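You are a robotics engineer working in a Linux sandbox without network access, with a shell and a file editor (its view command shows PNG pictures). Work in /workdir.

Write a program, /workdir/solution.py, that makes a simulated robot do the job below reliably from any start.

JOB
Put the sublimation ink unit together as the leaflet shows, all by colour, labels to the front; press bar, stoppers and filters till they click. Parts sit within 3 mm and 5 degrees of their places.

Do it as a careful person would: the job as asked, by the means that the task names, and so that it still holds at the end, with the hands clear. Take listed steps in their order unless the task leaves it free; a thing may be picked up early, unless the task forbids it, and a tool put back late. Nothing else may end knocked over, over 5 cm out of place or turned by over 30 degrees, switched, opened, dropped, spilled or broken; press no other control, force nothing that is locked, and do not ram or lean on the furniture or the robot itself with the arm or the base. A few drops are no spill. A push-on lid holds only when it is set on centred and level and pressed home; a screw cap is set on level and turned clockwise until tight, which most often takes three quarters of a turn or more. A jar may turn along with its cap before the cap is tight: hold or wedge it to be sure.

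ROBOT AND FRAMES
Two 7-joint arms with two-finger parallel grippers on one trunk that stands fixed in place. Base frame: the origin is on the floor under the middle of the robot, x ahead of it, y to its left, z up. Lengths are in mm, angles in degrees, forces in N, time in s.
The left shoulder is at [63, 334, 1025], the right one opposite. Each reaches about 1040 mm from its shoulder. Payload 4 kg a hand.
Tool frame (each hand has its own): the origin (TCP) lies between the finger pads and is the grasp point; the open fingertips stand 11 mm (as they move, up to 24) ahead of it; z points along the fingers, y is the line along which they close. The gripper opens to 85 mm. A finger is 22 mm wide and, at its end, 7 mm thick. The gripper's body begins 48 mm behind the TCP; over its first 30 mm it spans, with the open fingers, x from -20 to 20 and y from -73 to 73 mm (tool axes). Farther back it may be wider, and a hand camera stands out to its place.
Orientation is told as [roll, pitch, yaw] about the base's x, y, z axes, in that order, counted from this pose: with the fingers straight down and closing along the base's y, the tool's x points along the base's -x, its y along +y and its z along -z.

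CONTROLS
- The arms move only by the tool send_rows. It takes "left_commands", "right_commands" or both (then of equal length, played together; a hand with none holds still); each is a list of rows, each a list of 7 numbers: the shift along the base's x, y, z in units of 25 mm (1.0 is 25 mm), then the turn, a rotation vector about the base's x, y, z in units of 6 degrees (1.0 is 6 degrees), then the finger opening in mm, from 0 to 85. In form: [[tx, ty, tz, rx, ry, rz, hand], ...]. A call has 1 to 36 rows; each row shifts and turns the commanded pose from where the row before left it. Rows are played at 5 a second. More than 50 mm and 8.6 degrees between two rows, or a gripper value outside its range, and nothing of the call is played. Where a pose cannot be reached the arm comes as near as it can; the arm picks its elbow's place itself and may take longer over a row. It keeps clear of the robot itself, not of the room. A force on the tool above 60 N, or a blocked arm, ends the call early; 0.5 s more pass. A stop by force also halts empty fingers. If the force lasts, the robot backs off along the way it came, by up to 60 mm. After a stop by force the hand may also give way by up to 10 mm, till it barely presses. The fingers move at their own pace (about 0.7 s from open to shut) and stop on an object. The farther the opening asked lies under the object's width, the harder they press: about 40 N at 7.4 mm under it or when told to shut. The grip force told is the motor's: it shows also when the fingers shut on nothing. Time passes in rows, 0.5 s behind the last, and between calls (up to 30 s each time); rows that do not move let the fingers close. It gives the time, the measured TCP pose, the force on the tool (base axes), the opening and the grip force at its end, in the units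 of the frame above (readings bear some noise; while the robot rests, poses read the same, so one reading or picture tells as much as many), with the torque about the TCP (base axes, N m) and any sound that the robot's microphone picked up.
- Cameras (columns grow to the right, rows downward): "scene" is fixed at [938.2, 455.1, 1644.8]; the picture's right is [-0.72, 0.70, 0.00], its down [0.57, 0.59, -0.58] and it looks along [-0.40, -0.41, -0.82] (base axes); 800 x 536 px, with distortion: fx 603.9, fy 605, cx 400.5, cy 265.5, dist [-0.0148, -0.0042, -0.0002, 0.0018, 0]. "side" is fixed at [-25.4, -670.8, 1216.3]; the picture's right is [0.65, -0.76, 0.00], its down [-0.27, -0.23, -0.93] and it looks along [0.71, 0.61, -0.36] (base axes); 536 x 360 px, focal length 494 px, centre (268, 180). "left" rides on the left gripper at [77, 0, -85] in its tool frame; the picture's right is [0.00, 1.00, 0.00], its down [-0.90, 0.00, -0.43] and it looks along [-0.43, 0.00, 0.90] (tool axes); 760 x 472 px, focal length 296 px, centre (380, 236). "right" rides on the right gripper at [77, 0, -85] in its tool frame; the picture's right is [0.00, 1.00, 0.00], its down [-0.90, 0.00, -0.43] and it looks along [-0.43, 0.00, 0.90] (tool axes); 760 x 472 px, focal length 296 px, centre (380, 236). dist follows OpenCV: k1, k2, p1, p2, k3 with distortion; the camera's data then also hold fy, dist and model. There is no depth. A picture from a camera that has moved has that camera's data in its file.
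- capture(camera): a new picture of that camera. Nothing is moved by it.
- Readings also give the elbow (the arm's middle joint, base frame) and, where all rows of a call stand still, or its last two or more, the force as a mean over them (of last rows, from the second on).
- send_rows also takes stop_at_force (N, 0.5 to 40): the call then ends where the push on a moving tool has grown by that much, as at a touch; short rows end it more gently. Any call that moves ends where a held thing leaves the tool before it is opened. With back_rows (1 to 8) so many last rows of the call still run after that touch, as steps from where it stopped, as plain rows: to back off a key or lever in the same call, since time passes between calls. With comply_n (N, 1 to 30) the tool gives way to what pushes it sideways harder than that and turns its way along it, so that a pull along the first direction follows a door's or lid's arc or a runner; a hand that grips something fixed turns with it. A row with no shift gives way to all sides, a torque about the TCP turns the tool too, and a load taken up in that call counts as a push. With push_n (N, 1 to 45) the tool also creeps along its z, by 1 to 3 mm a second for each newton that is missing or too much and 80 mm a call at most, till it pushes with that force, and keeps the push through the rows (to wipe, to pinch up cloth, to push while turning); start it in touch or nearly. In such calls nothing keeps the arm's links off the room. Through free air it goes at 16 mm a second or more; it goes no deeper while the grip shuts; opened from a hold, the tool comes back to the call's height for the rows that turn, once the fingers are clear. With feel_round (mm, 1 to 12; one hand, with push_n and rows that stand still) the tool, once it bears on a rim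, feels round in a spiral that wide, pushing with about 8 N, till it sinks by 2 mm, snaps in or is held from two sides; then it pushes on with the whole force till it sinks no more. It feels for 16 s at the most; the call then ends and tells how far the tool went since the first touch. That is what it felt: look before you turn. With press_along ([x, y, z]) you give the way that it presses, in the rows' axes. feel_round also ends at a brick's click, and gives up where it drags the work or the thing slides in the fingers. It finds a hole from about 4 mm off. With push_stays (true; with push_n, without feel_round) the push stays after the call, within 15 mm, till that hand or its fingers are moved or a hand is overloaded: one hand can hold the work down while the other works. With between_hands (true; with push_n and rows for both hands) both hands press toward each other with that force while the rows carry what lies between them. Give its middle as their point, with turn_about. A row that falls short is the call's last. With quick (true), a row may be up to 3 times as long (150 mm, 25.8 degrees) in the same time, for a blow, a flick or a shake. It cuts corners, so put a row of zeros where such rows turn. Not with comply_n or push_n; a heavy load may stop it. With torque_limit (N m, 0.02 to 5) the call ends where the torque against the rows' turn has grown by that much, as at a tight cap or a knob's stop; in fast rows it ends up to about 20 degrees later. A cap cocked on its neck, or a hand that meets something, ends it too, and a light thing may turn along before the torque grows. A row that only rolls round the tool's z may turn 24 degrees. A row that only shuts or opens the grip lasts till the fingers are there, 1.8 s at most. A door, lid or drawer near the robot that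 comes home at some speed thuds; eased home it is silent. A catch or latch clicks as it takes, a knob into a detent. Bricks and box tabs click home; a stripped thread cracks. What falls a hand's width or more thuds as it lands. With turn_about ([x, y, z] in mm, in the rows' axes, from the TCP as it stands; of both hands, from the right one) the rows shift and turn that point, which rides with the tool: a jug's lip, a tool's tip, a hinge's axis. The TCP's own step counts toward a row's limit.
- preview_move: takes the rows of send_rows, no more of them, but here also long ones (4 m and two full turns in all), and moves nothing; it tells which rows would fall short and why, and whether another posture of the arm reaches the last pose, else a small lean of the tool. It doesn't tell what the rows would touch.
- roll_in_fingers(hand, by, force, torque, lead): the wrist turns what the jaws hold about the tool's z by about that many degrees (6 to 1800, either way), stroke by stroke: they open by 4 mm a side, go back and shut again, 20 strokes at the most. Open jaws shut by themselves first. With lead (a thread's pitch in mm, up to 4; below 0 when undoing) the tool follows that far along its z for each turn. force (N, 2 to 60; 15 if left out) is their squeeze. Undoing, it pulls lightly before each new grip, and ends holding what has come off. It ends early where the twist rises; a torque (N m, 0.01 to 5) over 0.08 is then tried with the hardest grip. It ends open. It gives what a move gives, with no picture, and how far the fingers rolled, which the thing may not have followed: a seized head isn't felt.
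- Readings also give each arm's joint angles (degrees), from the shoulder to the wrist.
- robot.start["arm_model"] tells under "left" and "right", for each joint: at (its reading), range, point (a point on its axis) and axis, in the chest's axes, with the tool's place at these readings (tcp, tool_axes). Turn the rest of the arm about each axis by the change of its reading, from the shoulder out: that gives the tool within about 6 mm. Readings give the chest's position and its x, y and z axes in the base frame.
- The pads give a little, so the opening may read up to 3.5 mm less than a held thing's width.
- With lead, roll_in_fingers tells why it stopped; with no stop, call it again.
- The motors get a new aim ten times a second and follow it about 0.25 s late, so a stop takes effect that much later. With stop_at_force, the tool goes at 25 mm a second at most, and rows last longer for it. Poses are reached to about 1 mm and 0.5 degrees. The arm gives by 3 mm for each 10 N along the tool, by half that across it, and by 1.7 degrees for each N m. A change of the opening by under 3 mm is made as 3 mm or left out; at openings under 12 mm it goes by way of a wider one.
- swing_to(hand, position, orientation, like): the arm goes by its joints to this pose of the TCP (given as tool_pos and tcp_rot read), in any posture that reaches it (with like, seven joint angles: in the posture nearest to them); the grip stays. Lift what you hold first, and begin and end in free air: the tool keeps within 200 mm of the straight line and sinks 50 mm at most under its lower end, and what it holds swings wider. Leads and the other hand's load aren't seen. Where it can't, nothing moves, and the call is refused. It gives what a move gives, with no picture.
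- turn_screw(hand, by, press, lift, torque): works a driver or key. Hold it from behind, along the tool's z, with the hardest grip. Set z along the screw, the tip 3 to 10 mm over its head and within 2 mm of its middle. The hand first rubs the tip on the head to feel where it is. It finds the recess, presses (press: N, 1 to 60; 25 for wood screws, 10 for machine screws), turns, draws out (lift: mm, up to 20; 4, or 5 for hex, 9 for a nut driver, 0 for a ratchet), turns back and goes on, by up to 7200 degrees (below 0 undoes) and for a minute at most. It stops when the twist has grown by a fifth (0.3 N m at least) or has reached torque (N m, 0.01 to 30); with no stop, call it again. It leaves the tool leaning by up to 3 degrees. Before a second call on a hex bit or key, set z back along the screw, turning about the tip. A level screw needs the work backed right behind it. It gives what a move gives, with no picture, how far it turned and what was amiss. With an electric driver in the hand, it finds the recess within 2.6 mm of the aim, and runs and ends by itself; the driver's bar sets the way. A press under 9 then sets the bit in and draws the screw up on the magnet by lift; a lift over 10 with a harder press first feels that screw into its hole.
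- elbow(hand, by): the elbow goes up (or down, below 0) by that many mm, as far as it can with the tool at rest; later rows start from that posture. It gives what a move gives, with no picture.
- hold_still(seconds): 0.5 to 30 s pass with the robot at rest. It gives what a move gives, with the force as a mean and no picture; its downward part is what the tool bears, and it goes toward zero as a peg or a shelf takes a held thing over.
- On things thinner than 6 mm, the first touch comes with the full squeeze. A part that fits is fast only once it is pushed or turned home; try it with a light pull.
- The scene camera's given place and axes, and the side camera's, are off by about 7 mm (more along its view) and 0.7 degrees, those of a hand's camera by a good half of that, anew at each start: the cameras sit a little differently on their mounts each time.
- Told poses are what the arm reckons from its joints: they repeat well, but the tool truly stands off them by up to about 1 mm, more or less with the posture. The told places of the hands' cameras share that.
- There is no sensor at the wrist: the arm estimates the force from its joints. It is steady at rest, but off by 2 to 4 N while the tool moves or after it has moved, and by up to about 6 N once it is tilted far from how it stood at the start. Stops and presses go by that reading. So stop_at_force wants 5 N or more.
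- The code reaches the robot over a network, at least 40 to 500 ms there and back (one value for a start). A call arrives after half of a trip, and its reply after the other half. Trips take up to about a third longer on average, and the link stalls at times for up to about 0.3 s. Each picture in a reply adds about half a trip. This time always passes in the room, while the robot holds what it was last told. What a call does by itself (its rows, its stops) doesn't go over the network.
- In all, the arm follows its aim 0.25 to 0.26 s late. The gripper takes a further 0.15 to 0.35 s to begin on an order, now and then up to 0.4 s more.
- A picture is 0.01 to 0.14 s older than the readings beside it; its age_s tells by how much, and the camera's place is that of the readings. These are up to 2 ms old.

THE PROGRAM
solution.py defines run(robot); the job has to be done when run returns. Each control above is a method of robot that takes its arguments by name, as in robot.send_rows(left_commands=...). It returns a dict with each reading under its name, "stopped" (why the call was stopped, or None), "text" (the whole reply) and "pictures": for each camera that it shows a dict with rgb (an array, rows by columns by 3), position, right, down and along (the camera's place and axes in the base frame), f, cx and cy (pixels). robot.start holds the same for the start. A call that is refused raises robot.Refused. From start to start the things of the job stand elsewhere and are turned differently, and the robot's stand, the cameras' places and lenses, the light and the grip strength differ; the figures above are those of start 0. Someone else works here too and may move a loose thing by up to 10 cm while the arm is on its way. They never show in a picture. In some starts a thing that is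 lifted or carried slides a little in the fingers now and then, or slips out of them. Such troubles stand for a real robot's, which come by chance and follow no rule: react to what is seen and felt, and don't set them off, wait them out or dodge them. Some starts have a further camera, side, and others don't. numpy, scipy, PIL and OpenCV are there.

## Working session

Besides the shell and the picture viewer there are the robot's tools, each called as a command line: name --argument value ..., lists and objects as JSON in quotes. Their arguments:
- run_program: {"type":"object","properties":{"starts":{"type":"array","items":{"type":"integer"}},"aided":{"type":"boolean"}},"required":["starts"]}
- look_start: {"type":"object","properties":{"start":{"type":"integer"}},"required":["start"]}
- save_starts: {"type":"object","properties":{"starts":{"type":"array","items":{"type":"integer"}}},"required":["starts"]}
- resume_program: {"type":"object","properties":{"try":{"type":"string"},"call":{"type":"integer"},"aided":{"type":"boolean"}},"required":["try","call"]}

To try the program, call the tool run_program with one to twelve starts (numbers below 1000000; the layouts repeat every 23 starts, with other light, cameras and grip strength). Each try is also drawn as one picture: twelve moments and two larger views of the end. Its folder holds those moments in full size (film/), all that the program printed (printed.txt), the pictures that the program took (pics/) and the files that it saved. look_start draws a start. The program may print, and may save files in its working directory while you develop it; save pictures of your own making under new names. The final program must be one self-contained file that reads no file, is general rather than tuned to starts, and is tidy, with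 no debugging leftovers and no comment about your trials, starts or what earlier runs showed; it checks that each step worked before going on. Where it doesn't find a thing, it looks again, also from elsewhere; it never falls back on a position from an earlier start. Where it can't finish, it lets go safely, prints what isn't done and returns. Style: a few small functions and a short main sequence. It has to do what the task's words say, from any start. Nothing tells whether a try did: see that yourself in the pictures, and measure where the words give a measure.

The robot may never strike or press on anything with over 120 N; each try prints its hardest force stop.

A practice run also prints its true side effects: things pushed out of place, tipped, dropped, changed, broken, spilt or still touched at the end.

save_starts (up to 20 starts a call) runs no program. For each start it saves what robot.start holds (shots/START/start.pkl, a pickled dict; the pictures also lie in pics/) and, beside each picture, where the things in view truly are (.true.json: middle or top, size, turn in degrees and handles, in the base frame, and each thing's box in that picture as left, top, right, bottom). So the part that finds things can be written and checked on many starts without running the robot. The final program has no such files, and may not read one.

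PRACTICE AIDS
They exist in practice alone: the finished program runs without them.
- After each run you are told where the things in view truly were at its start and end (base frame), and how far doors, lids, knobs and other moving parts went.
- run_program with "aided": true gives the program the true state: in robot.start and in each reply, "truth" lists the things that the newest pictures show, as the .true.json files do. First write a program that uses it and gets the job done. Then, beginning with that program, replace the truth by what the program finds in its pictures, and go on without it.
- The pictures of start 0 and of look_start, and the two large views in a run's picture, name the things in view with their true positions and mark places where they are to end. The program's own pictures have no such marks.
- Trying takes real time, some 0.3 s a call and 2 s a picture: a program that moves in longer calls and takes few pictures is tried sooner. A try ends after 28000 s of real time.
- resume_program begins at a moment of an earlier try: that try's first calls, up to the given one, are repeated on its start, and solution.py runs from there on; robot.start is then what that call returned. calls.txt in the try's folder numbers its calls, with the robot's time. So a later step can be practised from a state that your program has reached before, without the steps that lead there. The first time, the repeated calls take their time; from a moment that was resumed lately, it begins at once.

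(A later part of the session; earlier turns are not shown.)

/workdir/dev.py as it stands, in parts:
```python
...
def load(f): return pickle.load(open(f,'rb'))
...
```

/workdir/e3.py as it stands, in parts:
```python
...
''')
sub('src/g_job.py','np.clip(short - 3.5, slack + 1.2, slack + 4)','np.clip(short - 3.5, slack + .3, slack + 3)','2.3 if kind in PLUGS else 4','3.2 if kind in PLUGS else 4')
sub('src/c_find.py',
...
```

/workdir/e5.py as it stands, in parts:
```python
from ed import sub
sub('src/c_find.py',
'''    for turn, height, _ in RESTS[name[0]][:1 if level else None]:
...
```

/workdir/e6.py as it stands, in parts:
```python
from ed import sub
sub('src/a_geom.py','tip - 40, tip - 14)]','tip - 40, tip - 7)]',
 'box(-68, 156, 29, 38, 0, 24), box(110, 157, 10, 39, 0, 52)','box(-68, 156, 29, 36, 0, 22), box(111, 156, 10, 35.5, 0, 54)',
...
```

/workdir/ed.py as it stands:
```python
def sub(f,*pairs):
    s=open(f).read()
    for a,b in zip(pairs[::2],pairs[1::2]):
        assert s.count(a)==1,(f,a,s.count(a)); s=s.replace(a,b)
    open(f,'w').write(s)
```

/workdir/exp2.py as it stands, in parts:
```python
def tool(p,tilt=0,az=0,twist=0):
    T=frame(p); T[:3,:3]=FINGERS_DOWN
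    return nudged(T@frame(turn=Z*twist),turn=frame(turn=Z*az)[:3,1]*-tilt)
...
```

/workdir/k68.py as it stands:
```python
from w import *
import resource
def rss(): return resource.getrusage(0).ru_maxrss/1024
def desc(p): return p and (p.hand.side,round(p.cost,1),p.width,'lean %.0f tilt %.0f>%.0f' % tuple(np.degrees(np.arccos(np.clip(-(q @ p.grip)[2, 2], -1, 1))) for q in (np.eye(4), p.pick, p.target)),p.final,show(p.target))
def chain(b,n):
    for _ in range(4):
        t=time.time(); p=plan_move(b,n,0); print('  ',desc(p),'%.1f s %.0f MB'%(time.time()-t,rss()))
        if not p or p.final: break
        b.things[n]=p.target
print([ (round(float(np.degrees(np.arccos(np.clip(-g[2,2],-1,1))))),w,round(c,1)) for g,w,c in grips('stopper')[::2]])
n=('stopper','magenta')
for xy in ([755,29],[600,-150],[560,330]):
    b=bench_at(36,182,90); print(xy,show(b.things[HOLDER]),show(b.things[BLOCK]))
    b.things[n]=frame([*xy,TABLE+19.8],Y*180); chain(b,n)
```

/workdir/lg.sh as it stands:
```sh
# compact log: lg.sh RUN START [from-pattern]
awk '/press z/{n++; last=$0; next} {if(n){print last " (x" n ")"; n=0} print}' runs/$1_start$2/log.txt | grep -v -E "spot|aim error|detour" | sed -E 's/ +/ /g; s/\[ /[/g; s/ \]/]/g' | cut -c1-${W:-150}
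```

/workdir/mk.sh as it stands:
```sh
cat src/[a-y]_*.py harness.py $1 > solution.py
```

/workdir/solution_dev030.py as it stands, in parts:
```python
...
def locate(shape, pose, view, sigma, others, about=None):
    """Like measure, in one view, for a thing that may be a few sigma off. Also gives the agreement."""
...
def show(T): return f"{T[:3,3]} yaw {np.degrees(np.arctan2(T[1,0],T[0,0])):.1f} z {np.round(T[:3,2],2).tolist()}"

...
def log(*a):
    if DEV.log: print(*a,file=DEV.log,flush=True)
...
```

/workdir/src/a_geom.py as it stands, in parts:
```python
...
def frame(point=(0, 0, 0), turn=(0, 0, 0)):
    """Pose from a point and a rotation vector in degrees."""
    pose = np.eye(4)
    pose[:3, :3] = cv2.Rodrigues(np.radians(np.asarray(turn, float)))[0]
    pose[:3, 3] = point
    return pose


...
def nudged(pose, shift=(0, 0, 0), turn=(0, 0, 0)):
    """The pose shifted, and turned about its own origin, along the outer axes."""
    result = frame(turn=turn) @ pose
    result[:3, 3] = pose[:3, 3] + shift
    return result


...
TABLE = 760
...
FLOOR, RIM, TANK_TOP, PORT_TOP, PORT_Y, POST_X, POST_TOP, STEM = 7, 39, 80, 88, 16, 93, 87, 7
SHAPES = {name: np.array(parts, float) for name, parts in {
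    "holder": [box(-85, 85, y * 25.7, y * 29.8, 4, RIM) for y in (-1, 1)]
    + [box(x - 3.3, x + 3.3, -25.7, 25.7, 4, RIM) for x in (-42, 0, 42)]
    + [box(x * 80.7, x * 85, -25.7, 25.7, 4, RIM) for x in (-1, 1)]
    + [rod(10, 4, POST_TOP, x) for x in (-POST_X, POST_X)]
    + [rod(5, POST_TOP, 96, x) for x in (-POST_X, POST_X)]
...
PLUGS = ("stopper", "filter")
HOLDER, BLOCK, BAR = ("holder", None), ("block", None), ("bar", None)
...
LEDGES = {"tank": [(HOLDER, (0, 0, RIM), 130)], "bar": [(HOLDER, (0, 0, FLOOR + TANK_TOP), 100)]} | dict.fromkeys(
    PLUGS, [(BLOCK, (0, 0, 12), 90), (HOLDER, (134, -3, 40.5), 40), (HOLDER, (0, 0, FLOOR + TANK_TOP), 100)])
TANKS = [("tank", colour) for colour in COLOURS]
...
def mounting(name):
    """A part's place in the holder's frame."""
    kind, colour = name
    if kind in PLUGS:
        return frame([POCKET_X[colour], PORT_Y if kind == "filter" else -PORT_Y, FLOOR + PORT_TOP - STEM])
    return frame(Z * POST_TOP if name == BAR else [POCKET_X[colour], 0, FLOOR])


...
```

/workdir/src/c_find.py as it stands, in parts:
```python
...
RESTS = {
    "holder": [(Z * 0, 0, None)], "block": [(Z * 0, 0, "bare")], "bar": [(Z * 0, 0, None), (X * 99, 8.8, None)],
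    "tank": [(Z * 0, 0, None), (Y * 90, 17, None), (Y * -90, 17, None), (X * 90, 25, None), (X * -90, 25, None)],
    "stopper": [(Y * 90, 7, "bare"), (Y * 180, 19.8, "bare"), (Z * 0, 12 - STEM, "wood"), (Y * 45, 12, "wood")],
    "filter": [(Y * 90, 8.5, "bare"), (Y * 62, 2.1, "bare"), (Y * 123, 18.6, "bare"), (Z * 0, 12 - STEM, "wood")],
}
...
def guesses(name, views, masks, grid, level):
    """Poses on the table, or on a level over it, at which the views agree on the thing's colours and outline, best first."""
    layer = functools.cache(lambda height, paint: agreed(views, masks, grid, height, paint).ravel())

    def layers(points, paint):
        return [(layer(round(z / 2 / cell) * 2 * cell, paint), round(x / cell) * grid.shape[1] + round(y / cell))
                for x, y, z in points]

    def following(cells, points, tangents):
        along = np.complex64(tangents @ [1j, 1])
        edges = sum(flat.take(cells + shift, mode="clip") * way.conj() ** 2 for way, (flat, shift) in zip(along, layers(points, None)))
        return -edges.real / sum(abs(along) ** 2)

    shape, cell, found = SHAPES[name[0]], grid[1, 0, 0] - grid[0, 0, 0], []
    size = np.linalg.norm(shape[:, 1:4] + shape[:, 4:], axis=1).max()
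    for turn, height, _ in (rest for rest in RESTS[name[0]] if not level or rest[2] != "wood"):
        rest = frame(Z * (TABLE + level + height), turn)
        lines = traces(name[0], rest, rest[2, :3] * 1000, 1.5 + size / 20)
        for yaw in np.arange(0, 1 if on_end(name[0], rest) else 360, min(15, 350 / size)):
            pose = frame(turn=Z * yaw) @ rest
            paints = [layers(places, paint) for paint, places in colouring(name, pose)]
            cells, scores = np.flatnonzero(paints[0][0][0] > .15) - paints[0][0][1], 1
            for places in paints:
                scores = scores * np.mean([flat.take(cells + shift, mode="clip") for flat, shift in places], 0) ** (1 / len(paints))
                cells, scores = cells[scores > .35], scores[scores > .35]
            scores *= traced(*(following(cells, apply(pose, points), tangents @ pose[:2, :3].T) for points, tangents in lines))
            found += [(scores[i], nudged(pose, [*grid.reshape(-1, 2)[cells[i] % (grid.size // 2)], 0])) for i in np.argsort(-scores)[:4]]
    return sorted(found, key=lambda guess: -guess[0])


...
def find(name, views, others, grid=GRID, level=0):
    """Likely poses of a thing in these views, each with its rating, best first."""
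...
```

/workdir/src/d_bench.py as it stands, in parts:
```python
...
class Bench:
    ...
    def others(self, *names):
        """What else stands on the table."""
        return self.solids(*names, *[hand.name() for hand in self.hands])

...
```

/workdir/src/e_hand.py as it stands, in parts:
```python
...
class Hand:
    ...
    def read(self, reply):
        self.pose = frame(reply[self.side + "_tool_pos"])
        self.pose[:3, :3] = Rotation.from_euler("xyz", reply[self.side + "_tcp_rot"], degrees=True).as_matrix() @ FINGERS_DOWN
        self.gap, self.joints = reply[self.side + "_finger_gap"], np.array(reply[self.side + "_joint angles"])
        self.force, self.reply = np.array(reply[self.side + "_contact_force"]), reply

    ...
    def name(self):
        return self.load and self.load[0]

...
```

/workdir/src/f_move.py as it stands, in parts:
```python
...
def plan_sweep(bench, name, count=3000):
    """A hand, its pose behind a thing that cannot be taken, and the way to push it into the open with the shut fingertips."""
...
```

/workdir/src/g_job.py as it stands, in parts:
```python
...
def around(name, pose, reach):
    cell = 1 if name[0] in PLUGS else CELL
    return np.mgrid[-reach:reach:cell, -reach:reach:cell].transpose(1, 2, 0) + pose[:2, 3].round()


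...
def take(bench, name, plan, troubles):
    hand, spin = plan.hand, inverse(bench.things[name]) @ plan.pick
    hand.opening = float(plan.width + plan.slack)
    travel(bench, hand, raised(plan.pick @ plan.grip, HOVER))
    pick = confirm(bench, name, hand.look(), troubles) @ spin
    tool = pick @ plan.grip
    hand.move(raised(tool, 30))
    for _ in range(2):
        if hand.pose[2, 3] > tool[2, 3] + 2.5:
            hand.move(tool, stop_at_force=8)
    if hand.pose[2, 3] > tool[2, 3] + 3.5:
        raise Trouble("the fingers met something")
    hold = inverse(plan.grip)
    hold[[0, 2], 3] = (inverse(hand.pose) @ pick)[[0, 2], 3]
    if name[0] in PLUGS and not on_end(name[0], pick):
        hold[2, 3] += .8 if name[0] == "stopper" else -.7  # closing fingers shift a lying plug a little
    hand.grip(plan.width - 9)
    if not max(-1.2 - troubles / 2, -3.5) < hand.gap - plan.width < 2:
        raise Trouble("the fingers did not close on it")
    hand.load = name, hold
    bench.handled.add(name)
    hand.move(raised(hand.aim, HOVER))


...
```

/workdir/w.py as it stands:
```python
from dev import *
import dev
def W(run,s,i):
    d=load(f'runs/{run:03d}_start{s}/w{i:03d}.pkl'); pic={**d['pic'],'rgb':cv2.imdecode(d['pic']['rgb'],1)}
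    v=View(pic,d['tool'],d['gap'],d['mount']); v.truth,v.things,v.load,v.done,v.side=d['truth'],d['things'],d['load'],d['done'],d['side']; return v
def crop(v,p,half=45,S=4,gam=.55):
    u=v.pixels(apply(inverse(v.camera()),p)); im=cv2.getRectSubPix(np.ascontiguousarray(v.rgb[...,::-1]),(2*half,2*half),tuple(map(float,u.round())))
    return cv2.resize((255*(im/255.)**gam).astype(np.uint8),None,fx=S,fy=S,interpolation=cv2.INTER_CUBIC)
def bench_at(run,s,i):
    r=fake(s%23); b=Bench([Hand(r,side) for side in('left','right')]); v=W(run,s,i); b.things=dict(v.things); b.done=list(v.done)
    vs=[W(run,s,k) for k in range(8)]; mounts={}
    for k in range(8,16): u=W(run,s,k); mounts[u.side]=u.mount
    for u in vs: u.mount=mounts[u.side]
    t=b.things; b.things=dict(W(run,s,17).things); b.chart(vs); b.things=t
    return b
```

```bash
cd /workdir && export OMP_NUM_THREADS=1 OPENBLAS_NUM_THREADS=1 && python - <<'E'
from ed import sub
sub('src/c_find.py','''    for turn, height, _ in (rest for rest in RESTS[name[0]] if not level or rest[2] != "wood"):
        rest = frame(Z * (TABLE + level + height), turn)
''','''    rests = [frame(Z * (TABLE + level + height), turn) for turn, height, ground in RESTS[name[0]] if not level or ground != "wood"]
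    for rest in (rest for rest in rests if name[1] != "black" or rest[2, 2] > -.9):  # a black head alone is too faint a mark
''')
sub('src/a_geom.py','''    PLUGS, [(BLOCK, (0, 0, 12), 90), (HOLDER, (134, -3, 40.5), 40), (HOLDER, (0, 0, FLOOR + TANK_TOP), 100)])''',
'''    PLUGS, [(HOLDER, (0, 0, FLOOR + PORT_TOP), 100), (HOLDER, (0, 0, FLOOR + TANK_TOP), 100),
            (BLOCK, (0, 0, 12), 90), (HOLDER, (134, -3, 40.5), 40)])''')
sub('src/g_job.py','max(-1.2 - troubles / 2, -3.5)','max(-.9 - troubles / 3, -3.5)')
E
sh mk.sh; cat > k75.py <<'E'
from k68h import *
n=('stopper','magenta'); b=bench_at(37,195,70); vs=[W(37,195,i) for i in (68,69,70)]
for lv in (95,87):
    f=find(n,vs,b.others(n),around(n,b.things[HOLDER],100),lv); print([('%.2f'%r,show(p)) for r,p in f[:2]])
    if lv==95: b.things[n]=f[0][1]
keep=b.things[n]; chain(b,n); b.things[n]=keep
t=time.time()
try: h,tool,way=plan_sweep(b,n); print(h.side,show(tool),way,time.time()-t,rss())
except Trouble as e: print(e)
for p in ([0,0],[42,0],[63,8],[-42,14]):
  for yaw in (0,90):
    lv=87 if p[1]==14 else 95
    b.things[n]=b.things[HOLDER]@frame([*p,lv+7],Z*yaw)@frame(turn=Y*90)@frame(Z*-12)
    if p[0]: print(p,yaw); chain(b,n)
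E
head -9 k68.py > k68h.py; python k75.py
```

```text
[('0.35', '[705.9 204.1 862. ] yaw 2.5 z [1.0, 0.04, 0.0]'), ('0.14', '[718.8 204.4 874.8] yaw 179.9 z [0.0, -0.0, -1.0]')]
[('0.02', '[661.3 182.2 854. ] yaw 74.3 z [0.27, 0.96, 0.0]'), ('0.01', '[659.9 199.3 866.8] yaw 180.0 z [0.0, -0.0, -1.0]')]
   ('left', np.float64(13.9), 20, 'lean 90 tilt 0>10', False, '[588.  149.8 767. ] yaw -54.0 z [-0.81, -0.59, 0.0]') 4.7 s 239 MB
   ('right', np.float64(3.7), 14, 'lean 90 tilt 0>90', True, '[696.5 202.5 848. ] yaw 88.5 z [0.0, 0.0, 1.0]') 1.0 s 239 MB
left [677.5 225.8 880.6] yaw 36.9 z [0.35, -0.67, -0.65] [54.2 -9.3  0. ] 0.7691879272460938 239.3125
[42, 0] 0
   ('left', np.float64(7.5), 14, 'lean 90 tilt 0>90', True, '[696.5 202.5 848. ] yaw 108.5 z [0.0, 0.0, 1.0]') 1.3 s 239 MB
[42, 0] 90
   ('left', np.float64(10.8), 14, 'lean 90 tilt 0>90', True, '[696.5 202.5 848. ] yaw 108.5 z [0.0, 0.0, 1.0]') 4.9 s 240 MB
[63, 8] 0
   ('left', np.float64(11.8), 14, 'lean 100 tilt 10>10', False, '[585.  152.6 767. ] yaw -30.0 z [-0.5, -0.87, 0.0]') 5.4 s 240 MB
   ('right', np.float64(3.7), 14, 'lean 90 tilt 0>90', True, '[696.5 202.5 848. ] yaw 88.5 z [0.0, 0.0, 1.0]') 1.0 s 240 MB
[63, 8] 90
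   ('left', np.float64(7.1), 14, 'lean 90 tilt 10>90', True, '[696.5 202.5 848. ] yaw 108.5 z [0.0, 0.0, 1.0]') 1.2 s 240 MB
[-42, 14] 0
   None 4.7 s 240 MB
[-42, 14] 90
   ('left', np.float64(38.6), 20, 'lean 90 tilt 0>10', False, '[588.  149.8 767. ] yaw -54.0 z [-0.81, -0.59, 0.0]') 4.7 s 240 MB
   ('right', np.float64(3.7), 14, 'lean 90 tilt 0>90', True, '[696.5 202.5 848. ] yaw 88.5 z [0.0, 0.0, 1.0]') 1.0 s 240 MB
```

run_program --starts '[196,197,198,199,200,201,202]'

```text
start 196: the program ran to its end; ended at 1254 s after 754 calls; force stops 0; side effects: none; picture: runs/038_start196/film.png
truly, at the start (base frame, mm): ink tank holder middle [703.0, 42.0, 808.0], turned -90.0 degrees; cyan ink tank middle [573.0, 245.0, 804.0], turned -110.0 degrees; magenta ink tank middle [695.0, 306.0, 804.0], turned 87.0 degrees; yellow ink tank middle [717.0, 235.0, 804.0], turned 164.0 degrees; black ink tank middle [635.0, 394.0, 804.0], turned 110.0 degrees; retaining bar middle [575.0, 108.0, 779.0], turned -62.0 degrees; cyan fill stopper middle [559.0, -126.0, 775.0], turned -90.0 degrees; magenta fill stopper middle [753.0, -120.0, 767.0], turned 136.0 degrees; yellow fill stopper middle [512.0, -107.0, 767.0], turned 108.0 degrees; black fill stopper middle [512.0, -72.0, 767.0], turned -122.0 degrees; cyan air filter middle [515.0, -36.0, 768.0], turned -111.0 degrees; magenta air filter middle [705.0, -136.0, 768.0], turned 38.0 degrees; yellow air filter middle [601.0, -42.0, 780.0], turned -90.0 degrees; black air filter middle [601.0, -126.0, 780.0], turned -90.0 degrees; plug block middle [580.0, -105.0, 766.0], turned -90.0 degrees; leaflet middle [693.0, -435.0, 893.0], turned -104.0 degrees
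truly, at the end (base frame, mm): ink tank holder middle [703.0, 42.0, 808.0], turned -90.0 degrees; cyan ink tank middle [703.0, 137.0, 811.0], turned -90.0 degrees; magenta ink tank middle [702.0, 95.0, 811.0], turned -91.0 degrees; yellow ink tank middle [703.0, 53.0, 811.0], turned -90.0 degrees; black ink tank middle [703.0, 11.0, 811.0], turned -90.0 degrees; retaining bar middle [702.0, 74.0, 866.0], turned -90.0 degrees; cyan fill stopper middle [687.0, 137.0, 858.0], turned -170.0 degrees; magenta fill stopper middle [686.0, 95.0, 858.0], turned 156.0 degrees; yellow fill stopper middle [687.0, 53.0, 858.0], turned -167.0 degrees; black fill stopper middle [687.0, 11.0, 858.0], turned -173.0 degrees; cyan air filter middle [719.0, 137.0, 863.0], turned 173.0 degrees; magenta air filter middle [718.0, 95.0, 863.0], turned -150.0 degrees; yellow air filter middle [719.0, 53.0, 863.0], turned -50.0 degrees; black air filter middle [719.0, 11.0, 863.0], turned 40.0 degrees
truly, parts that move: sticky roll turns from 0 (shut) to 360 (open) degrees: 0 at the start, 0 to 0 on the way, 0 at the end
The unit is assembled.

start 197: the program ran to its end; ended at 1284 s after 849 calls; force stops 0; side effects: none; picture: runs/038_start197/film.png
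truly, at the start (base frame, mm): ink tank holder middle [691.0, 38.0, 808.0], turned -90.0 degrees; cyan ink tank middle [628.0, 243.0, 804.0], turned -90.0 degrees; magenta ink tank middle [589.0, 307.0, 804.0], turned -179.0 degrees; yellow ink tank middle [700.0, 249.0, 804.0], turned 146.0 degrees; black ink tank middle [634.0, 416.0, 804.0], turned 80.0 degrees; retaining bar middle [575.0, 102.0, 779.0], turned -62.0 degrees; cyan fill stopper middle [751.0, 19.0, 767.0], turned 85.0 degrees; magenta fill stopper middle [734.0, -166.0, 767.0], turned 71.0 degrees; yellow fill stopper middle [516.0, -88.0, 767.0], turned 134.0 degrees; black fill stopper middle [570.0, -82.0, 775.0], turned -96.0 degrees; cyan air filter middle [671.0, -163.0, 768.0], turned 131.0 degrees; magenta air filter middle [746.0, -123.0, 768.0], turned -93.0 degrees; yellow air filter middle [514.0, -182.0, 768.0], turned 67.0 degrees; black air filter middle [607.0, -129.0, 780.0], turned -96.0 degrees; plug block middle [588.0, -105.0, 766.0], turned -96.0 degrees
truly, at the end (base frame, mm): ink tank holder middle [691.0, 38.0, 808.0], turned -90.0 degrees; cyan ink tank middle [691.0, 133.0, 811.0], turned -90.0 degrees; magenta ink tank middle [691.0, 91.0, 811.0], turned -90.0 degrees; yellow ink tank middle [691.0, 49.0, 811.0], turned -90.0 degrees; black ink tank middle [690.0, 6.0, 811.0], turned -90.0 degrees; retaining bar middle [690.0, 70.0, 866.0], turned -90.0 degrees; cyan fill stopper middle [675.0, 133.0, 858.0], turned 168.0 degrees; magenta fill stopper middle [675.0, 91.0, 858.0], turned 147.0 degrees; yellow fill stopper middle [675.0, 49.0, 858.0], turned -153.0 degrees; black fill stopper middle [674.0, 6.0, 858.0], turned 166.0 degrees; cyan air filter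 middle [707.0, 133.0, 863.0], turned 172.0 degrees; magenta air filter middle [707.0, 91.0, 863.0], turned -21.0 degrees; yellow air filter middle [707.0, 49.0, 863.0], turned 57.0 degrees; black air filter middle [706.0, 6.0, 863.0], turned 33.0 degrees; window sash middle [342.0, 593.0, 1545.0], turned to 0.0 degrees (shut 0.0, open 80.0)
truly, parts that move: window sash turns from 0 (shut) to 80 (open) degrees: 0 at the start, 0 to 0 on the way, 0 at the end; sticky roll turns from 0 (shut) to 360 (open) degrees: 0 at the start, 0 to 0 on the way, 0 at the end
The unit is assembled.

start 198: the program ran to its end; ended at 1196 s after 720 calls; force stops 0; side effects: none; picture: runs/038_start198/film.png
truly, at the start (base frame, mm): ink tank holder middle [665.0, 110.0, 808.0], turned -87.0 degrees; cyan ink tank middle [509.0, 301.0, 804.0], turned 33.0 degrees; magenta ink tank middle [563.0, 408.0, 804.0], turned 3.0 degrees; yellow ink tank middle [598.0, 309.0, 804.0], turned 64.0 degrees; black ink tank middle [707.0, 329.0, 804.0], turned -82.0 degrees; retaining bar middle [543.0, 140.0, 779.0], turned -66.0 degrees; cyan fill stopper middle [683.0, -110.0, 767.0], turned 71.0 degrees; magenta fill stopper middle [694.0, -59.0, 767.0], turned 78.0 degrees; yellow fill stopper middle [459.0, -112.0, 767.0], turned 4.0 degrees; black fill stopper middle [529.0, -35.0, 775.0], turned -91.0 degrees; cyan air filter middle [624.0, -62.0, 768.0], turned -156.0 degrees; magenta air filter middle [569.0, -120.0, 780.0], turned -91.0 degrees; yellow air filter middle [572.0, 6.0, 780.0], turned -91.0 degrees; black air filter middle [468.0, 70.0, 768.0], turned 107.0 degrees; plug block middle [549.0, -57.0, 766.0], turned -91.0 degrees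; leaflet middle [635.0, -378.0, 893.0], turned -100.0 degrees
truly, at the end (base frame, mm): ink tank holder middle [666.0, 110.0, 808.0], turned -87.0 degrees; cyan ink tank middle [661.0, 205.0, 811.0], turned -88.0 degrees; magenta ink tank middle [663.0, 163.0, 811.0], turned -88.0 degrees; yellow ink tank middle [664.0, 122.0, 811.0], turned -87.0 degrees; black ink tank middle [667.0, 80.0, 811.0], turned -88.0 degrees; retaining bar middle [663.0, 142.0, 866.0], turned -87.0 degrees; cyan fill stopper middle [645.0, 205.0, 858.0], turned 179.0 degrees; magenta fill stopper middle [647.0, 163.0, 858.0], turned 149.0 degrees; yellow fill stopper middle [648.0, 121.0, 858.0], turned -162.0 degrees; black fill stopper middle [651.0, 79.0, 858.0], turned -2.0 degrees; cyan air filter middle [677.0, 206.0, 863.0], turned -84.0 degrees; magenta air filter middle [679.0, 164.0, 863.0], turned 21.0 degrees; yellow air filter middle [680.0, 122.0, 863.0], turned -109.0 degrees; black air filter middle [683.0, 80.0, 863.0], turned -179.0 degrees; window handle middle [94.0, 569.0, 1407.0], turned to 0.0 degrees (shut 0.0, open 90.0)
truly, parts that move: window handle turns from 0 (shut) to 90 (open) degrees: 0 at the start, 0 to 0 on the way, 0 at the end; sticky roll turns from 0 (shut) to 360 (open) degrees: 0 at the start, 0 to 0 on the way, 0 at the end
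cyan filter: the fingers did not close on it
The unit is assembled.

start 199: the program ran to its end; ended at 1428 s after 860 calls; force stops 0; side effects: none; picture: runs/038_start199/film.png
truly, at the start (base frame, mm): ink tank holder middle [675.0, 123.0, 808.0], turned -89.0 degrees; cyan ink tank middle [516.0, 295.0, 804.0], turned -96.0 degrees; magenta ink tank middle [535.0, 381.0, 804.0], turned 20.0 degrees; yellow ink tank middle [691.0, 307.0, 804.0], turned 171.0 degrees; black ink tank middle [610.0, 384.0, 804.0], turned -143.0 degrees; retaining bar middle [464.0, 148.0, 766.0], turned -105.0 degrees; cyan fill stopper middle [509.0, -76.0, 775.0], turned -90.0 degrees; magenta fill stopper middle [475.0, -206.0, 767.0], turned 77.0 degrees; yellow fill stopper middle [703.0, -48.0, 767.0], turned 35.0 degrees; black fill stopper middle [538.0, 161.0, 767.0], turned 71.0 degrees; cyan air filter middle [624.0, -46.0, 768.0], turned -4.0 degrees; magenta air filter middle [622.0, -132.0, 768.0], turned 4.0 degrees; yellow air filter middle [581.0, 276.0, 768.0], turned 18.0 degrees; black air filter middle [466.0, -24.0, 768.0], turned -8.0 degrees; plug block middle [530.0, -55.0, 766.0], turned -90.0 degrees; leaflet middle [633.0, -385.0, 893.0], turned -100.0 degrees
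truly, at the end (base frame, mm): ink tank holder middle [675.0, 123.0, 808.0], turned -89.0 degrees; cyan ink tank middle [673.0, 218.0, 811.0], turned -89.0 degrees; magenta ink tank middle [674.0, 176.0, 811.0], turned -89.0 degrees; yellow ink tank middle [674.0, 133.0, 811.0], turned -89.0 degrees; black ink tank middle [674.0, 91.0, 811.0], turned -90.0 degrees; retaining bar middle [671.0, 155.0, 871.0], turned 89.0 degrees; cyan fill stopper middle [657.0, 218.0, 858.0], turned -49.0 degrees; magenta fill stopper middle [658.0, 176.0, 858.0], turned -179.0 degrees; yellow fill stopper middle [658.0, 133.0, 858.0], turned 159.0 degrees; black fill stopper middle [658.0, 91.0, 858.0], turned 174.0 degrees; cyan air filter middle [689.0, 218.0, 863.0], turned -179.0 degrees; magenta air filter middle [690.0, 176.0, 863.0], turned 58.0 degrees; yellow air filter middle [690.0, 134.0, 863.0], turned -60.0 degrees; black air filter middle [690.0, 91.0, 863.0], turned -97.0 degrees
truly, parts that move: sticky roll turns from 0 (shut) to 360 (open) degrees: 0 at the start, 0 to 0 on the way, 0 at the end
yellow stopper: the yellow stopper is not where it was
Not done: bar

start 200: the program ran to its end; ended at 1541 s after 926 calls; force stops 0; side effects: none; picture: runs/038_start200/film.png
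truly, at the start (base frame, mm): ink tank holder middle [691.0, 38.0, 808.0], turned -90.0 degrees; cyan ink tank middle [549.0, 253.0, 804.0], turned 30.0 degrees; magenta ink tank middle [782.0, 143.0, 804.0], turned -62.0 degrees; yellow ink tank middle [715.0, 241.0, 804.0], turned -111.0 degrees; black ink tank middle [644.0, 342.0, 804.0], turned 172.0 degrees; retaining bar middle [529.0, 105.0, 766.0], turned -113.0 degrees; cyan fill stopper middle [525.0, -107.0, 767.0], turned 92.0 degrees; magenta fill stopper middle [559.0, -42.0, 775.0], turned -90.0 degrees; yellow fill stopper middle [615.0, 96.0, 767.0], turned 89.0 degrees; black fill stopper middle [559.0, -84.0, 775.0], turned -90.0 degrees; cyan air filter middle [734.0, -135.0, 768.0], turned 77.0 degrees; magenta air filter middle [517.0, -178.0, 768.0], turned 141.0 degrees; yellow air filter middle [753.0, 26.0, 768.0], turned 146.0 degrees; black air filter middle [682.0, -146.0, 768.0], turned 38.0 degrees; plug block middle [580.0, -105.0, 766.0], turned -90.0 degrees; leaflet middle [693.0, -435.0, 893.0], turned -104.0 degrees
truly, at the end (base frame, mm): ink tank holder middle [698.0, 67.0, 808.0], turned -90.0 degrees; cyan ink tank middle [698.0, 163.0, 811.0], turned -90.0 degrees; magenta ink tank middle [698.0, 120.0, 811.0], turned -90.0 degrees; yellow ink tank middle [698.0, 78.0, 811.0], turned -90.0 degrees; black ink tank middle [697.0, 37.0, 811.0], turned -90.0 degrees; retaining bar middle [697.0, 99.0, 866.0], turned 90.0 degrees; cyan fill stopper middle [682.0, 163.0, 858.0], turned -165.0 degrees; magenta fill stopper middle [682.0, 120.0, 858.0], turned -62.0 degrees; yellow fill stopper middle [682.0, 78.0, 858.0], turned 165.0 degrees; black fill stopper middle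 [681.0, 37.0, 858.0], turned -52.0 degrees; cyan air filter middle [714.0, 163.0, 863.0], turned -180.0 degrees; magenta air filter middle [714.0, 120.0, 863.0], turned 0.0 degrees; yellow air filter middle [714.0, 78.0, 863.0], turned -111.0 degrees; black air filter middle [713.0, 36.0, 863.0], turned 171.0 degrees; window sash middle [342.0, 593.0, 1545.0], turned to 0.0 degrees (shut 0.0, open 80.0)
truly, parts that move: window sash turns from 0 (shut) to 80 (open) degrees: 0 at the start, 0 to 0 on the way, 0 at the end; sticky roll turns from 0 (shut) to 360 (open) degrees: 0 at the start, 0 to 0 on the way, 0 at the end
cyan tank: it did not go in
The unit is assembled.

start 201: the program ran to its end; ended at 1176 s after 753 calls; force stops 0; side effects: none; picture: runs/038_start201/film.png
truly, at the start (base frame, mm): ink tank holder middle [707.0, 71.0, 808.0], turned -98.0 degrees; cyan ink tank middle [559.0, 280.0, 804.0], turned -99.0 degrees; magenta ink tank middle [653.0, 418.0, 804.0], turned 13.0 degrees; yellow ink tank middle [731.0, 262.0, 804.0], turned -87.0 degrees; black ink tank middle [734.0, 370.0, 804.0], turned -65.0 degrees; retaining bar middle [575.0, 158.0, 779.0], turned -62.0 degrees; cyan fill stopper middle [528.0, -173.0, 767.0], turned -50.0 degrees; magenta fill stopper middle [715.0, -127.0, 767.0], turned -150.0 degrees; yellow fill stopper middle [674.0, -97.0, 767.0], turned -158.0 degrees; black fill stopper middle [517.0, 7.0, 767.0], turned 163.0 degrees; cyan air filter middle [654.0, -134.0, 768.0], turned 179.0 degrees; magenta air filter middle [512.0, 42.0, 768.0], turned -131.0 degrees; yellow air filter middle [601.0, 8.0, 780.0], turned -90.0 degrees; black air filter middle [513.0,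 -58.0, 768.0], turned -63.0 degrees; plug block middle [580.0, -55.0, 766.0], turned -90.0 degrees; leaflet middle [693.0, -385.0, 893.0], turned -104.0 degrees
truly, at the end (base frame, mm): ink tank holder middle [708.0, 71.0, 808.0], turned -98.0 degrees; cyan ink tank middle [721.0, 165.0, 811.0], turned -97.0 degrees; magenta ink tank middle [715.0, 124.0, 811.0], turned -99.0 degrees; yellow ink tank middle [708.0, 82.0, 811.0], turned -98.0 degrees; black ink tank middle [702.0, 40.0, 811.0], turned -98.0 degrees; retaining bar middle [711.0, 103.0, 866.0], turned -98.0 degrees; cyan fill stopper middle [705.0, 167.0, 858.0], turned 153.0 degrees; magenta fill stopper middle [699.0, 126.0, 858.0], turned 167.0 degrees; yellow fill stopper middle [693.0, 84.0, 858.0], turned 164.0 degrees; black fill stopper middle [687.0, 42.0, 858.0], turned -167.0 degrees; cyan air filter middle [737.0, 163.0, 863.0], turned -162.0 degrees; magenta air filter middle [730.0, 121.0, 863.0], turned -151.0 degrees; yellow air filter middle [724.0, 80.0, 863.0], turned -39.0 degrees; black air filter middle [718.0, 38.0, 863.0], turned -178.0 degrees
truly, parts that move: sticky roll turns from 0 (shut) to 360 (open) degrees: 0 at the start, 0 to 0 on the way, 0 at the end
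The unit is assembled.

start 202: the program ran to its end; ended at 1375 s after 823 calls; force stops 0; side effects: none; picture: runs/038_start202/film.png
truly, at the start (base frame, mm): ink tank holder middle [691.0, 38.0, 808.0], turned -90.0 degrees; cyan ink tank middle [553.0, 245.0, 804.0], turned -88.0 degrees; magenta ink tank middle [649.0, 403.0, 804.0], turned -108.0 degrees; yellow ink tank middle [695.0, 235.0, 804.0], turned -84.0 degrees; black ink tank middle [782.0, 172.0, 804.0], turned -37.0 degrees; retaining bar middle [575.0, 108.0, 779.0], turned -62.0 degrees; cyan fill stopper middle [518.0, -151.0, 767.0], turned 89.0 degrees; magenta fill stopper middle [702.0, -181.0, 767.0], turned 9.0 degrees; yellow fill stopper middle [745.0, -148.0, 767.0], turned 124.0 degrees; black fill stopper middle [512.0, -14.0, 767.0], turned 24.0 degrees; cyan air filter middle [609.0, -72.0, 780.0], turned -95.0 degrees; magenta air filter middle [602.0, -156.0, 780.0], turned -95.0 degrees; yellow air filter middle [752.0, -28.0, 768.0], turned 163.0 degrees; black air filter middle [660.0, -151.0, 768.0], turned 119.0 degrees; plug block middle [587.0, -91.0, 766.0], turned -95.0 degrees; leaflet middle [693.0, -435.0, 893.0], turned -104.0 degrees
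truly, at the end (base frame, mm): ink tank holder middle [691.0, 38.0, 808.0], turned -90.0 degrees; cyan ink tank middle [690.0, 133.0, 811.0], turned -90.0 degrees; magenta ink tank middle [691.0, 91.0, 811.0], turned -90.0 degrees; yellow ink tank middle [691.0, 48.0, 811.0], turned -90.0 degrees; black ink tank middle [691.0, 7.0, 811.0], turned -90.0 degrees; retaining bar middle [690.0, 70.0, 866.0], turned -90.0 degrees; cyan fill stopper middle [674.0, 133.0, 858.0], turned -150.0 degrees; magenta fill stopper middle [675.0, 91.0, 858.0], turned 146.0 degrees; yellow fill stopper middle [675.0, 48.0, 858.0], turned 159.0 degrees; black fill stopper middle [675.0, 7.0, 858.0], turned -150.0 degrees; cyan air filter middle [706.0, 133.0, 863.0], turned -25.0 degrees; magenta air filter middle [707.0, 90.0, 863.0], turned 25.0 degrees; yellow air filter middle [707.0, 48.0, 863.0], turned -35.0 degrees; black air filter middle [707.0, 7.0, 863.0], turned -170.0 degrees; window sash middle [342.0, 593.0, 1545.0], turned to 0.0 degrees (shut 0.0, open 80.0)
truly, parts that move: window sash turns from 0 (shut) to 80 (open) degrees: 0 at the start, 0 to 0 on the way, 0 at the end; sticky roll turns from 0 (shut) to 360 (open) degrees: 0 at the start, 0 to 0 on the way, 0 at the end
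The unit is assembled.
```

```bash
cd /workdir; W=190 sh lg.sh 038 199 | sed -n '/inspect bar/,/magenta stopper plan/p' | head -50; grep -n -i "snap\|click\|thud" runs/038_start199/moves.txt | cut -c1-120 | head; grep "sighting bar" runs/038_start199/log.txt | tail -3 | cut -c1-150; W=190 sh lg.sh 038 200 | sed -n '/cyan tank plan/,/inspect magenta tank/p' | head -50
```

```text
 w53 inspect bar | 0.78 [482.4 143.5 768.8] yaw -104.8 z [-0.95, 0.25, -0.16] | 0.56 | 0.55
bar plan right cost 1.8 22 12 lean 90 tilt 9>90 final t 476
 w54 sighting bar | 0.77 [484.9 142.2 769.1] yaw -104.9 z [-0.95, 0.25, -0.16] moved [2.5 -1.3 0.3] 0.1
 w55 hold bar | 0.71 [674.8 155.5 892.] yaw 91.0 z [-0.03, -0.01, 1.0] moved [1.3 -0.8 0.9] 1.5
 w55 sighting holder | 0.51 [672.5 156. 759.4] yaw -92.0 z [0.0, 0.0, 1.0] moved [-0.5 0.5 -0.6] 2.6
 w56 hold bar | 0.70 [672.7 156.3 863.4] yaw 88.3 z [-0.0, 0.0, 1.0] moved [0.3 0.3 -0.2] 0.1
 w56 sighting holder | 0.48 [671.7 154.5 758.7] yaw -91.8 z [0.0, 0.0, 1.0] moved [-0.8 -1.5 -1.3] 0.2
 sunk to 6.9 [-5.3 2.8 -2.]
 sunk to 6.8 [-4. 2.7 -0.2]
 felt to -2.2 [-1.6 0.5 -4.7] it sank and bears again, or i None
 press z -2.0 aim -37.5 [-15.4 -6.2 37.4] None drift 1.3 (x15)
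 push left tilt 0 touch 5.1
 press z -0.2 aim -37.5 [-10. 4.4 45.7] None drift 2.8 (x15)
 w59 inspect magenta stopper | 0.52 [477.1 -196.3 767.] yaw -102.5 z [-0.22, -0.98, 0.0] | 0.34 | 0.10
magenta stopper plan right cost 3.7 14 12 lean 90 tilt 0>90 final t 621
334:w63 r t 668.9 p [639.2 180.  871.7] aim-p [ -0.8  -1.1 -18.7] F [-10.4  -2.6  18.4] gap 14.0 ff 32.9 q [64, 80, 1, 5
416:w78 r t 841.7 p [639.2 134.9 867.6] aim-p [ -1.5   0.5 -19.6] F [-11.3  -2.3  20.7] gap 14.4 ff 31.8 q [61, 80, 3, 7
455:w84 l t 909.1 p [654.7 217.1 884.5] aim-p [ -0.6   1.2 -16.4] F [-8.   0.4 22.6] gap 14.4 ff 29.4 q [11, 48, 0, 63, 
495:w90 r t 981.8 p [638.7  98.7 872.6] aim-p [ -1.   -0.6 -17.2] F [-9.   0.6 21.7] gap 14.4 ff 33.4 q [63, 74, 3, 66, 
549:w97 l t 1093.9 p [694.8 189.5 881.5] aim-p [ -0.6   0.3 -11. ] F [-4.1  2.2 13.8] gap 16.4 ff 33.3 q [0, 63, -2, 38,
622:w106 l t 1217.2 p [696.9 133.2 885.3] aim-p [ -1.3   0.  -13.6] F [-4.6  1.3 15.8] gap 16.4 ff 29.1 q [17, 60, 0, 37
668:w112 r t 1304.3 p [670.5 219.  871.2] aim-p [ -2.7  -1.3 -33.7] F [-10.1  -4.6  32.9] gap 16.4 ff 32.6 q [62, 68, 6,
711:w118 r t 1390.9 p [694.   74.1 874. ] aim-p [ -0.2  -1.7 -12.6] F [-3.8 -0.7 13.8] gap 16.4 ff 28.3 q [7, 85, -5, 31
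  w120 sighting bar | 0.66 [671.1 153.8 849.5] yaw -90.4 z [0.0, 0.0, 1.0] moved [-3.6  1.6  2.5] 1.1
  w120 sighting bar | 0.77 [670.3 153.6 849.5] yaw -90.9 z [0.0, 0.0, 1.0] moved [-4.4  1.4  2.5] 1.6
  w120 sighting bar | 0.63 [671.1 154.6 848.8] yaw -90.5 z [0.0, 0.0, 1.0] moved [-3.6  2.4  1.8] 1.2
cyan tank plan left cost 1.5 50 12 lean 0 tilt 0>0 final t 238
 w23 sighting cyan tank | 0.86 [549.5 252.9 759.3] yaw 29.7 z [0.0, 0.0, 1.0] moved [0.4 0.1 -0.7] 0.2
 w24 hold cyan tank | 0.72 [690.9 133.3 864.4] yaw -89.8 z [0.0, -0.0, 1.0] moved [0.1 1.5 -1.] 0.2
 w24 sighting holder | 0.74 [696.9 64.7 760.1] yaw -90.3 z [0.0, 0.0, 1.0] moved [5.9 -4.2 0.1] 0.5
 w25 hold cyan tank | 0.69 [697.2 126.6 806.5] yaw -90.4 z [0.0, 0.01, 1.0] moved [-0.2 -0.3 -0.5] 0.4
 w25 sighting holder | 0.75 [697. 64.4 759.9] yaw -90.4 z [0.0, 0.0, 1.0] moved [0.1 -0.3 -0.1] 0.0
 sunk to 30.2 [-0.8 1.1 -1.8]
 sunk to 30.2 [-1.4 0. -1.9]
 felt to 23.2 [-2.8 -0.9 0.] None
 w26 hold cyan tank | 0.70 [697.5 127.4 865.7] yaw -90.4 z [0.0, -0.01, 1.0] moved [-0. -0. 0.5] 0.4
 w26 sighting holder | 0.71 [696.8 64.6 760.4] yaw -90.4 z [0.0, 0.0, 1.0] moved [-0.2 0.2 0.4] 0.0
 w27 hold cyan tank | 0.68 [698. 128.5 807.9] yaw -90.4 z [-0.0, 0.0, 1.0] moved [0.5 0.2 -0.1] 0.3
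 w27 sighting holder | 0.75 [697.2 64.5 760.4] yaw -90.4 z [0.0, 0.0, 1.0] moved [0.3 -0.1 0.4] 0.0
 sunk to 30.1 [0.6 -0.4 -0.8]
 sunk to 30.0 [0.4 -0.7 -1.1]
 felt to 23.2 [-2.4 -1.9 0.2] None
 w28 hold cyan tank | 0.69 [697.4 127.8 864.8] yaw -90.4 z [0.0, -0.01, 1.0] moved [-0.1 -0.4 -0.2] 0.3
 w28 sighting holder | 0.72 [697.1 64.4 760.4] yaw -90.3 z [0.0, 0.0, 1.0] moved [-0.1 -0.1 0.4] 0.0
 w29 hold cyan tank | 0.68 [697.7 127.6 806.7] yaw -90.5 z [-0.0, 0.0, 1.0] moved [0. 0.1 -0.3] 0.2
 w29 sighting holder | 0.75 [697. 64.3 760.] yaw -90.4 z [0.0, 0.0, 1.0] moved [-0.1 -0.1 0.] 0.0
 sunk to 29.8 [-0.2 0.5 -0.4]
 sunk to 29.8 [-0.7 0.5 0.]
 felt to 23.1 [-2.8 -0.5 0.3] None
TROUBLE cyan tank it did not go in
 w46 inspect cyan tank | 0.83 [580.7 262.4 760.] yaw 29.8 z [0.0, 0.0, 1.0]
cyan tank plan left cost 1.7 50 12 lean 0 tilt 0>0 final t 482
 w47 sighting cyan tank | 0.85 [581.3 262.7 759.6] yaw 29.7 z [0.0, 0.0, 1.0] moved [0.5 0.3 -0.4] 0.1
 w48 hold cyan tank | 0.72 [698.4 160.6 863.1] yaw -90.3 z [0.01, -0.0, 1.0] moved [-0.2 -0.6 -1.8] 0.2
 w48 sighting holder | 0.70 [697.4 98.9 759.4] yaw -90.3 z [0.0, 0.0, 1.0] moved [-1. 0.8 -0.6] 0.1
 w49 hold cyan tank | 0.72 [697.6 161.7 806.6] yaw -90.4 z [0.01, 0.0, 1.0] moved [0.2 -0.4 0.] 0.2
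 w49 sighting holder | 0.74 [697.3 99.3 759.3] yaw -90.3 z [0.0, 0.0, 1.0] moved [-0.2 0.4 -0.7] 0.0
 sunk to -1.2 [-0.3 1.1 -0.3]
 w50 sighting cyan tank | 0.77 [697.4 163.4 766.8] yaw -90.2 z [0.0, 0.0, 1.0] moved [-0.2 1.1 -0.2] 0.1
 w53 inspect magenta tank | 0.75 [781.7 143.3 760.] yaw -62.2 z [0.0, 0.0, 1.0]
```

```bash
cd /workdir && export OMP_NUM_THREADS=1 OPENBLAS_NUM_THREADS=1 && grep -h -A1 " push " runs/03[3-8]_start*/log.txt | grep -v "^--" | cut -c1-110 | head -40; cat > k76.py <<'E'
import glob,re,numpy as np
Y=[];B=[]
for f in sorted(glob.glob('runs/03[4-8]_start*/log.txt')):
    L=open(f).read().split('\n'); plan=''
    for l in L:
        if ' plan ' in l: plan=l
        m=re.search(r'w(\d+) sighting holder \| ([\d.]+) .* moved \[(.*?)\] ([\d.]+)',l)
        if m:
            t=re.search(r'tilt \d+>(\d+)',plan); Y.append((float(m[4]),int(t[1]),float(m[2]),f[5:8],f[14:-8],m[1],plan.split(' plan')[0]))
    r=[np.array(re.search(r'moved \[(.*?)\]',l)[1].split(),float) for l in L[-45:] if 'sighting bar' in l]
    if r: B.append((f[14:-8],np.round(r[0],1).tolist()))
for lo,hi in ((0,15),(15,60),(60,100)):
    a=np.array([y[0] for y in Y if lo<=y[1]<hi]); print(lo,hi,len(a),np.percentile(a,[50,90,99,100]))
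for y in Y:
    if y[0]>1.1: print(y)
print(B)
E
python k76.py
```

```text
   push left tilt 0 touch 1.0
   press z -0.1 aim -2.5 [2.4 1.2 5.2] None drift 0.3
   push left tilt 12 touch 1.5
   press z -0.1 aim -2.5 [0.3 0.1 4.5] None drift 0.1
   push left tilt 0 touch 1.9
   press z -0.1 aim -2.5 [ 0.3 -0.6  3.6] None drift 0.4
   push left tilt 0 touch 2.0
   press z -0.1 aim -2.5 [-2.5  0.9  4.4] None drift 0.1
   push right tilt 24 touch 3.3
   press z -0.2 aim -2.5 [-1.3 -0.2  2.8] None drift 0.1
   push right tilt 12 touch 1.8
   press z -0.4 aim -2.5 [-0.5 -0.1  3.4] None drift 1.0
   push left tilt 12 touch 2.5
   press z -0.1 aim -2.5 [-2.6  1.4  3.8] None drift 0.0
   push left tilt 12 touch 2.4
   press z -0.1 aim -2.5 [-0.2  0.9  4.4] None drift 0.3
   push left tilt 0 touch -8.7
TROUBLE cyan filter the cyan filter was not found
   push left tilt 0 touch -8.2
TROUBLE magenta stopper the magenta stopper was not found
   push left tilt 0 touch 1.3
   press z -0.1 aim -2.5 [-0.8  0.2  4.1] None drift 0.1
   push left tilt 0 touch 5.1
   press z 0.0 aim -2.5 [-0.1  0.8  1.5] None drift 0.3
   push left tilt 0 touch 1.8
   press z 0.0 aim -2.5 [0.2 2.9 5.1] None drift 0.1
   push left tilt 0 touch 1.9
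   press z -0.1 aim -2.5 [-1.4 -0.2  4.2] None drift 0.2
   push left tilt 0 touch 2.1
   press z -0.1 aim -2.5 [-1.5  0.3  3.6] None drift 0.1
   push left tilt 0 touch 1.8
   press z -0.1 aim -2.5 [-1.5  1.   4.6] None drift 0.0
0 15 292 [0.1 0.3 0.9 1.3]
15 60 244 [0.1   0.3   0.757 1.1  ]
60 100 361 [0.2  0.6  1.64 2.6 ]
(1.7, 90, 0.78, '034', '138', '49', 'bar')
(1.2, 90, 0.53, '034', '138', '54', 'magenta stopper')
(1.5, 90, 0.54, '034', '138', '74', 'cyan stopper')
(1.3, 90, 0.58, '035', '171', '66', 'cyan stopper')
(1.3, 0, 0.71, '035', '171', '72', 'black stopper')
(1.3, 90, 0.55, '037', '193', '67', 'cyan stopper')
(1.6, 90, 0.56, '037', '194', '70', 'cyan stopper')
(1.3, 0, 0.7, '037', '194', '76', 'black stopper')
(2.6, 90, 0.51, '038', '199', '55', 'bar')
(2.4, 90, 0.47, '038', '199', '61', 'magenta stopper')
(1.9, 90, 0.58, '038', '200', '77', 'bar')
[('136', [0.3, -0.0, 0.0]), ('138', [-0.9, 1.6, -0.1]), ('140', [1.1, -0.0, 0.8]), ('171', [-0.3, 0.2, -0.2]), ('172', [0.2, 0.8, -0.2]), ('173', [-0.2, 1.0, -0.2]), ('174', [0.1, 0.4, -0.1]), ('175', [0.8, 0.9, -0.6]), ('176', [0.1, -1.1, -0.8]), ('178', [-0.0, -0.7, 0.8]), ('181', [0.2, -0.3, 0.5]), ('183', [-1.2, -0.1, 0.8]), ('184', [0.2, 1.0, -0.6]), ('185', [-0.3, 0.2, -0.6]), ('186', [0.1, 0.4, -0.1]), ('189', [-0.5, 0.7, 0.3]), ('190', [0.3, 0.3, -0.4]), ('191', [0.6, 2.2, 0.2]), ('192', [0.3, 0.4, -0.6]), ('193', [-0.2, 0.2, -0.5]), ('194', [0.3, 1.2, -0.0]), ('196', [-0.3, 1.3, 0.0]), ('197', [0.0, 1.7, 0.2]), ('198', [0.9, 0.5, 1.1]), ('199', [-3.6, 1.6, 2.5]), ('200', [-1.1, 3.6, 0.3]), ('201', [-1.9, 0.3, 0.3]), ('202', [-0.8, 0.8, 0.2])]
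```

```bash
cd /workdir && export OMP_NUM_THREADS=1 OPENBLAS_NUM_THREADS=1 && cat > k77.py <<'E'
from w import *
import re
def yaw(p): return np.degrees(np.arctan2(p[1,0],p[0,0]))
R=[]
for f in sorted(glob.glob('runs/03[78]_start*/log.txt')):
    run,s=map(int,re.search(r'runs/(\d+)_start(\d+)',f).groups()); items=[]; plan=''
    for l in open(f):
        if ' plan ' in l: plan=l
        m=re.search(r'w(\d+) sighting holder \| ([\d.]+) .* yaw (\S+) z',l)
        if m: items.append((int(m[1]),int(re.search(r'tilt \d+>(\d+)',plan)[1]),float(m[3])))
    ref=np.median([y for _,t,y in items if t<40])
    for i,t,y in items:
        if t<60: continue
        v=W(run,s,i)
        if not v.load: continue
        H=v.things[HOLDER]; H=nudged(H,turn=Z*((ref-yaw(H)+180)%360-180))
        shape=np.vstack([SHAPES['holder']]+[SHAPES[p[0]]+[0,*mounting(p)[:3,3],0,0,0] for p in v.done])
        others=[(SHAPES[n[0]],p) for n,p in v.things.items() if n not in [HOLDER,v.load[0],*v.done]]+[(SHAPES[v.load[0][0]],v.tool@v.load[1])]
        row=[]
        for sg in (2,.5,.25):
            p,sc=locate(shape,H,v,(2,2,1.2,0,0,sg),others); row+=[(yaw(p)-ref+180)%360-180,sc]; 
        R.append(row)
        if abs(row[0])>.9 or abs(row[2])>.9: print(run,s,i,v.load[0],np.round(row,2).tolist(),flush=True)
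R=np.array(R); print(len(R),np.sqrt((R[:,::2]**2).mean(0)).round(2).tolist(),R[:,1::2].mean(0).round(3).tolist())
E
time python k77.py
```

```text
37 192 80 ('stopper', 'black') [-1.03, 0.56, 0.13, 0.55, 0.07, 0.55]
37 193 67 ('stopper', 'cyan') [1.17, 0.59, 1.0, 0.58, 0.75, 0.56]
37 194 70 ('stopper', 'cyan') [1.38, 0.56, 1.34, 0.56, 0.85, 0.57]
37 194 71 ('stopper', 'cyan') [1.2, 0.61, 0.8, 0.63, 0.72, 0.62]
38 199 55 ('bar', None) [-2.51, 0.51, -0.14, 0.53, -0.11, 0.52]
38 199 61 ('stopper', 'magenta') [1.08, 0.45, -0.12, 0.47, -0.1, 0.47]
38 200 76 ('bar', None) [1.7, 0.57, 0.21, 0.61, 0.0, 0.62]
38 200 124 ('filter', 'cyan') [0.96, 0.53, 0.42, 0.57, 0.67, 0.54]
146 [0.43, 0.29, 0.23] [0.596, 0.598, 0.597]
real	4m46.151s
user	4m42.815s
sys	0m4.595s
```

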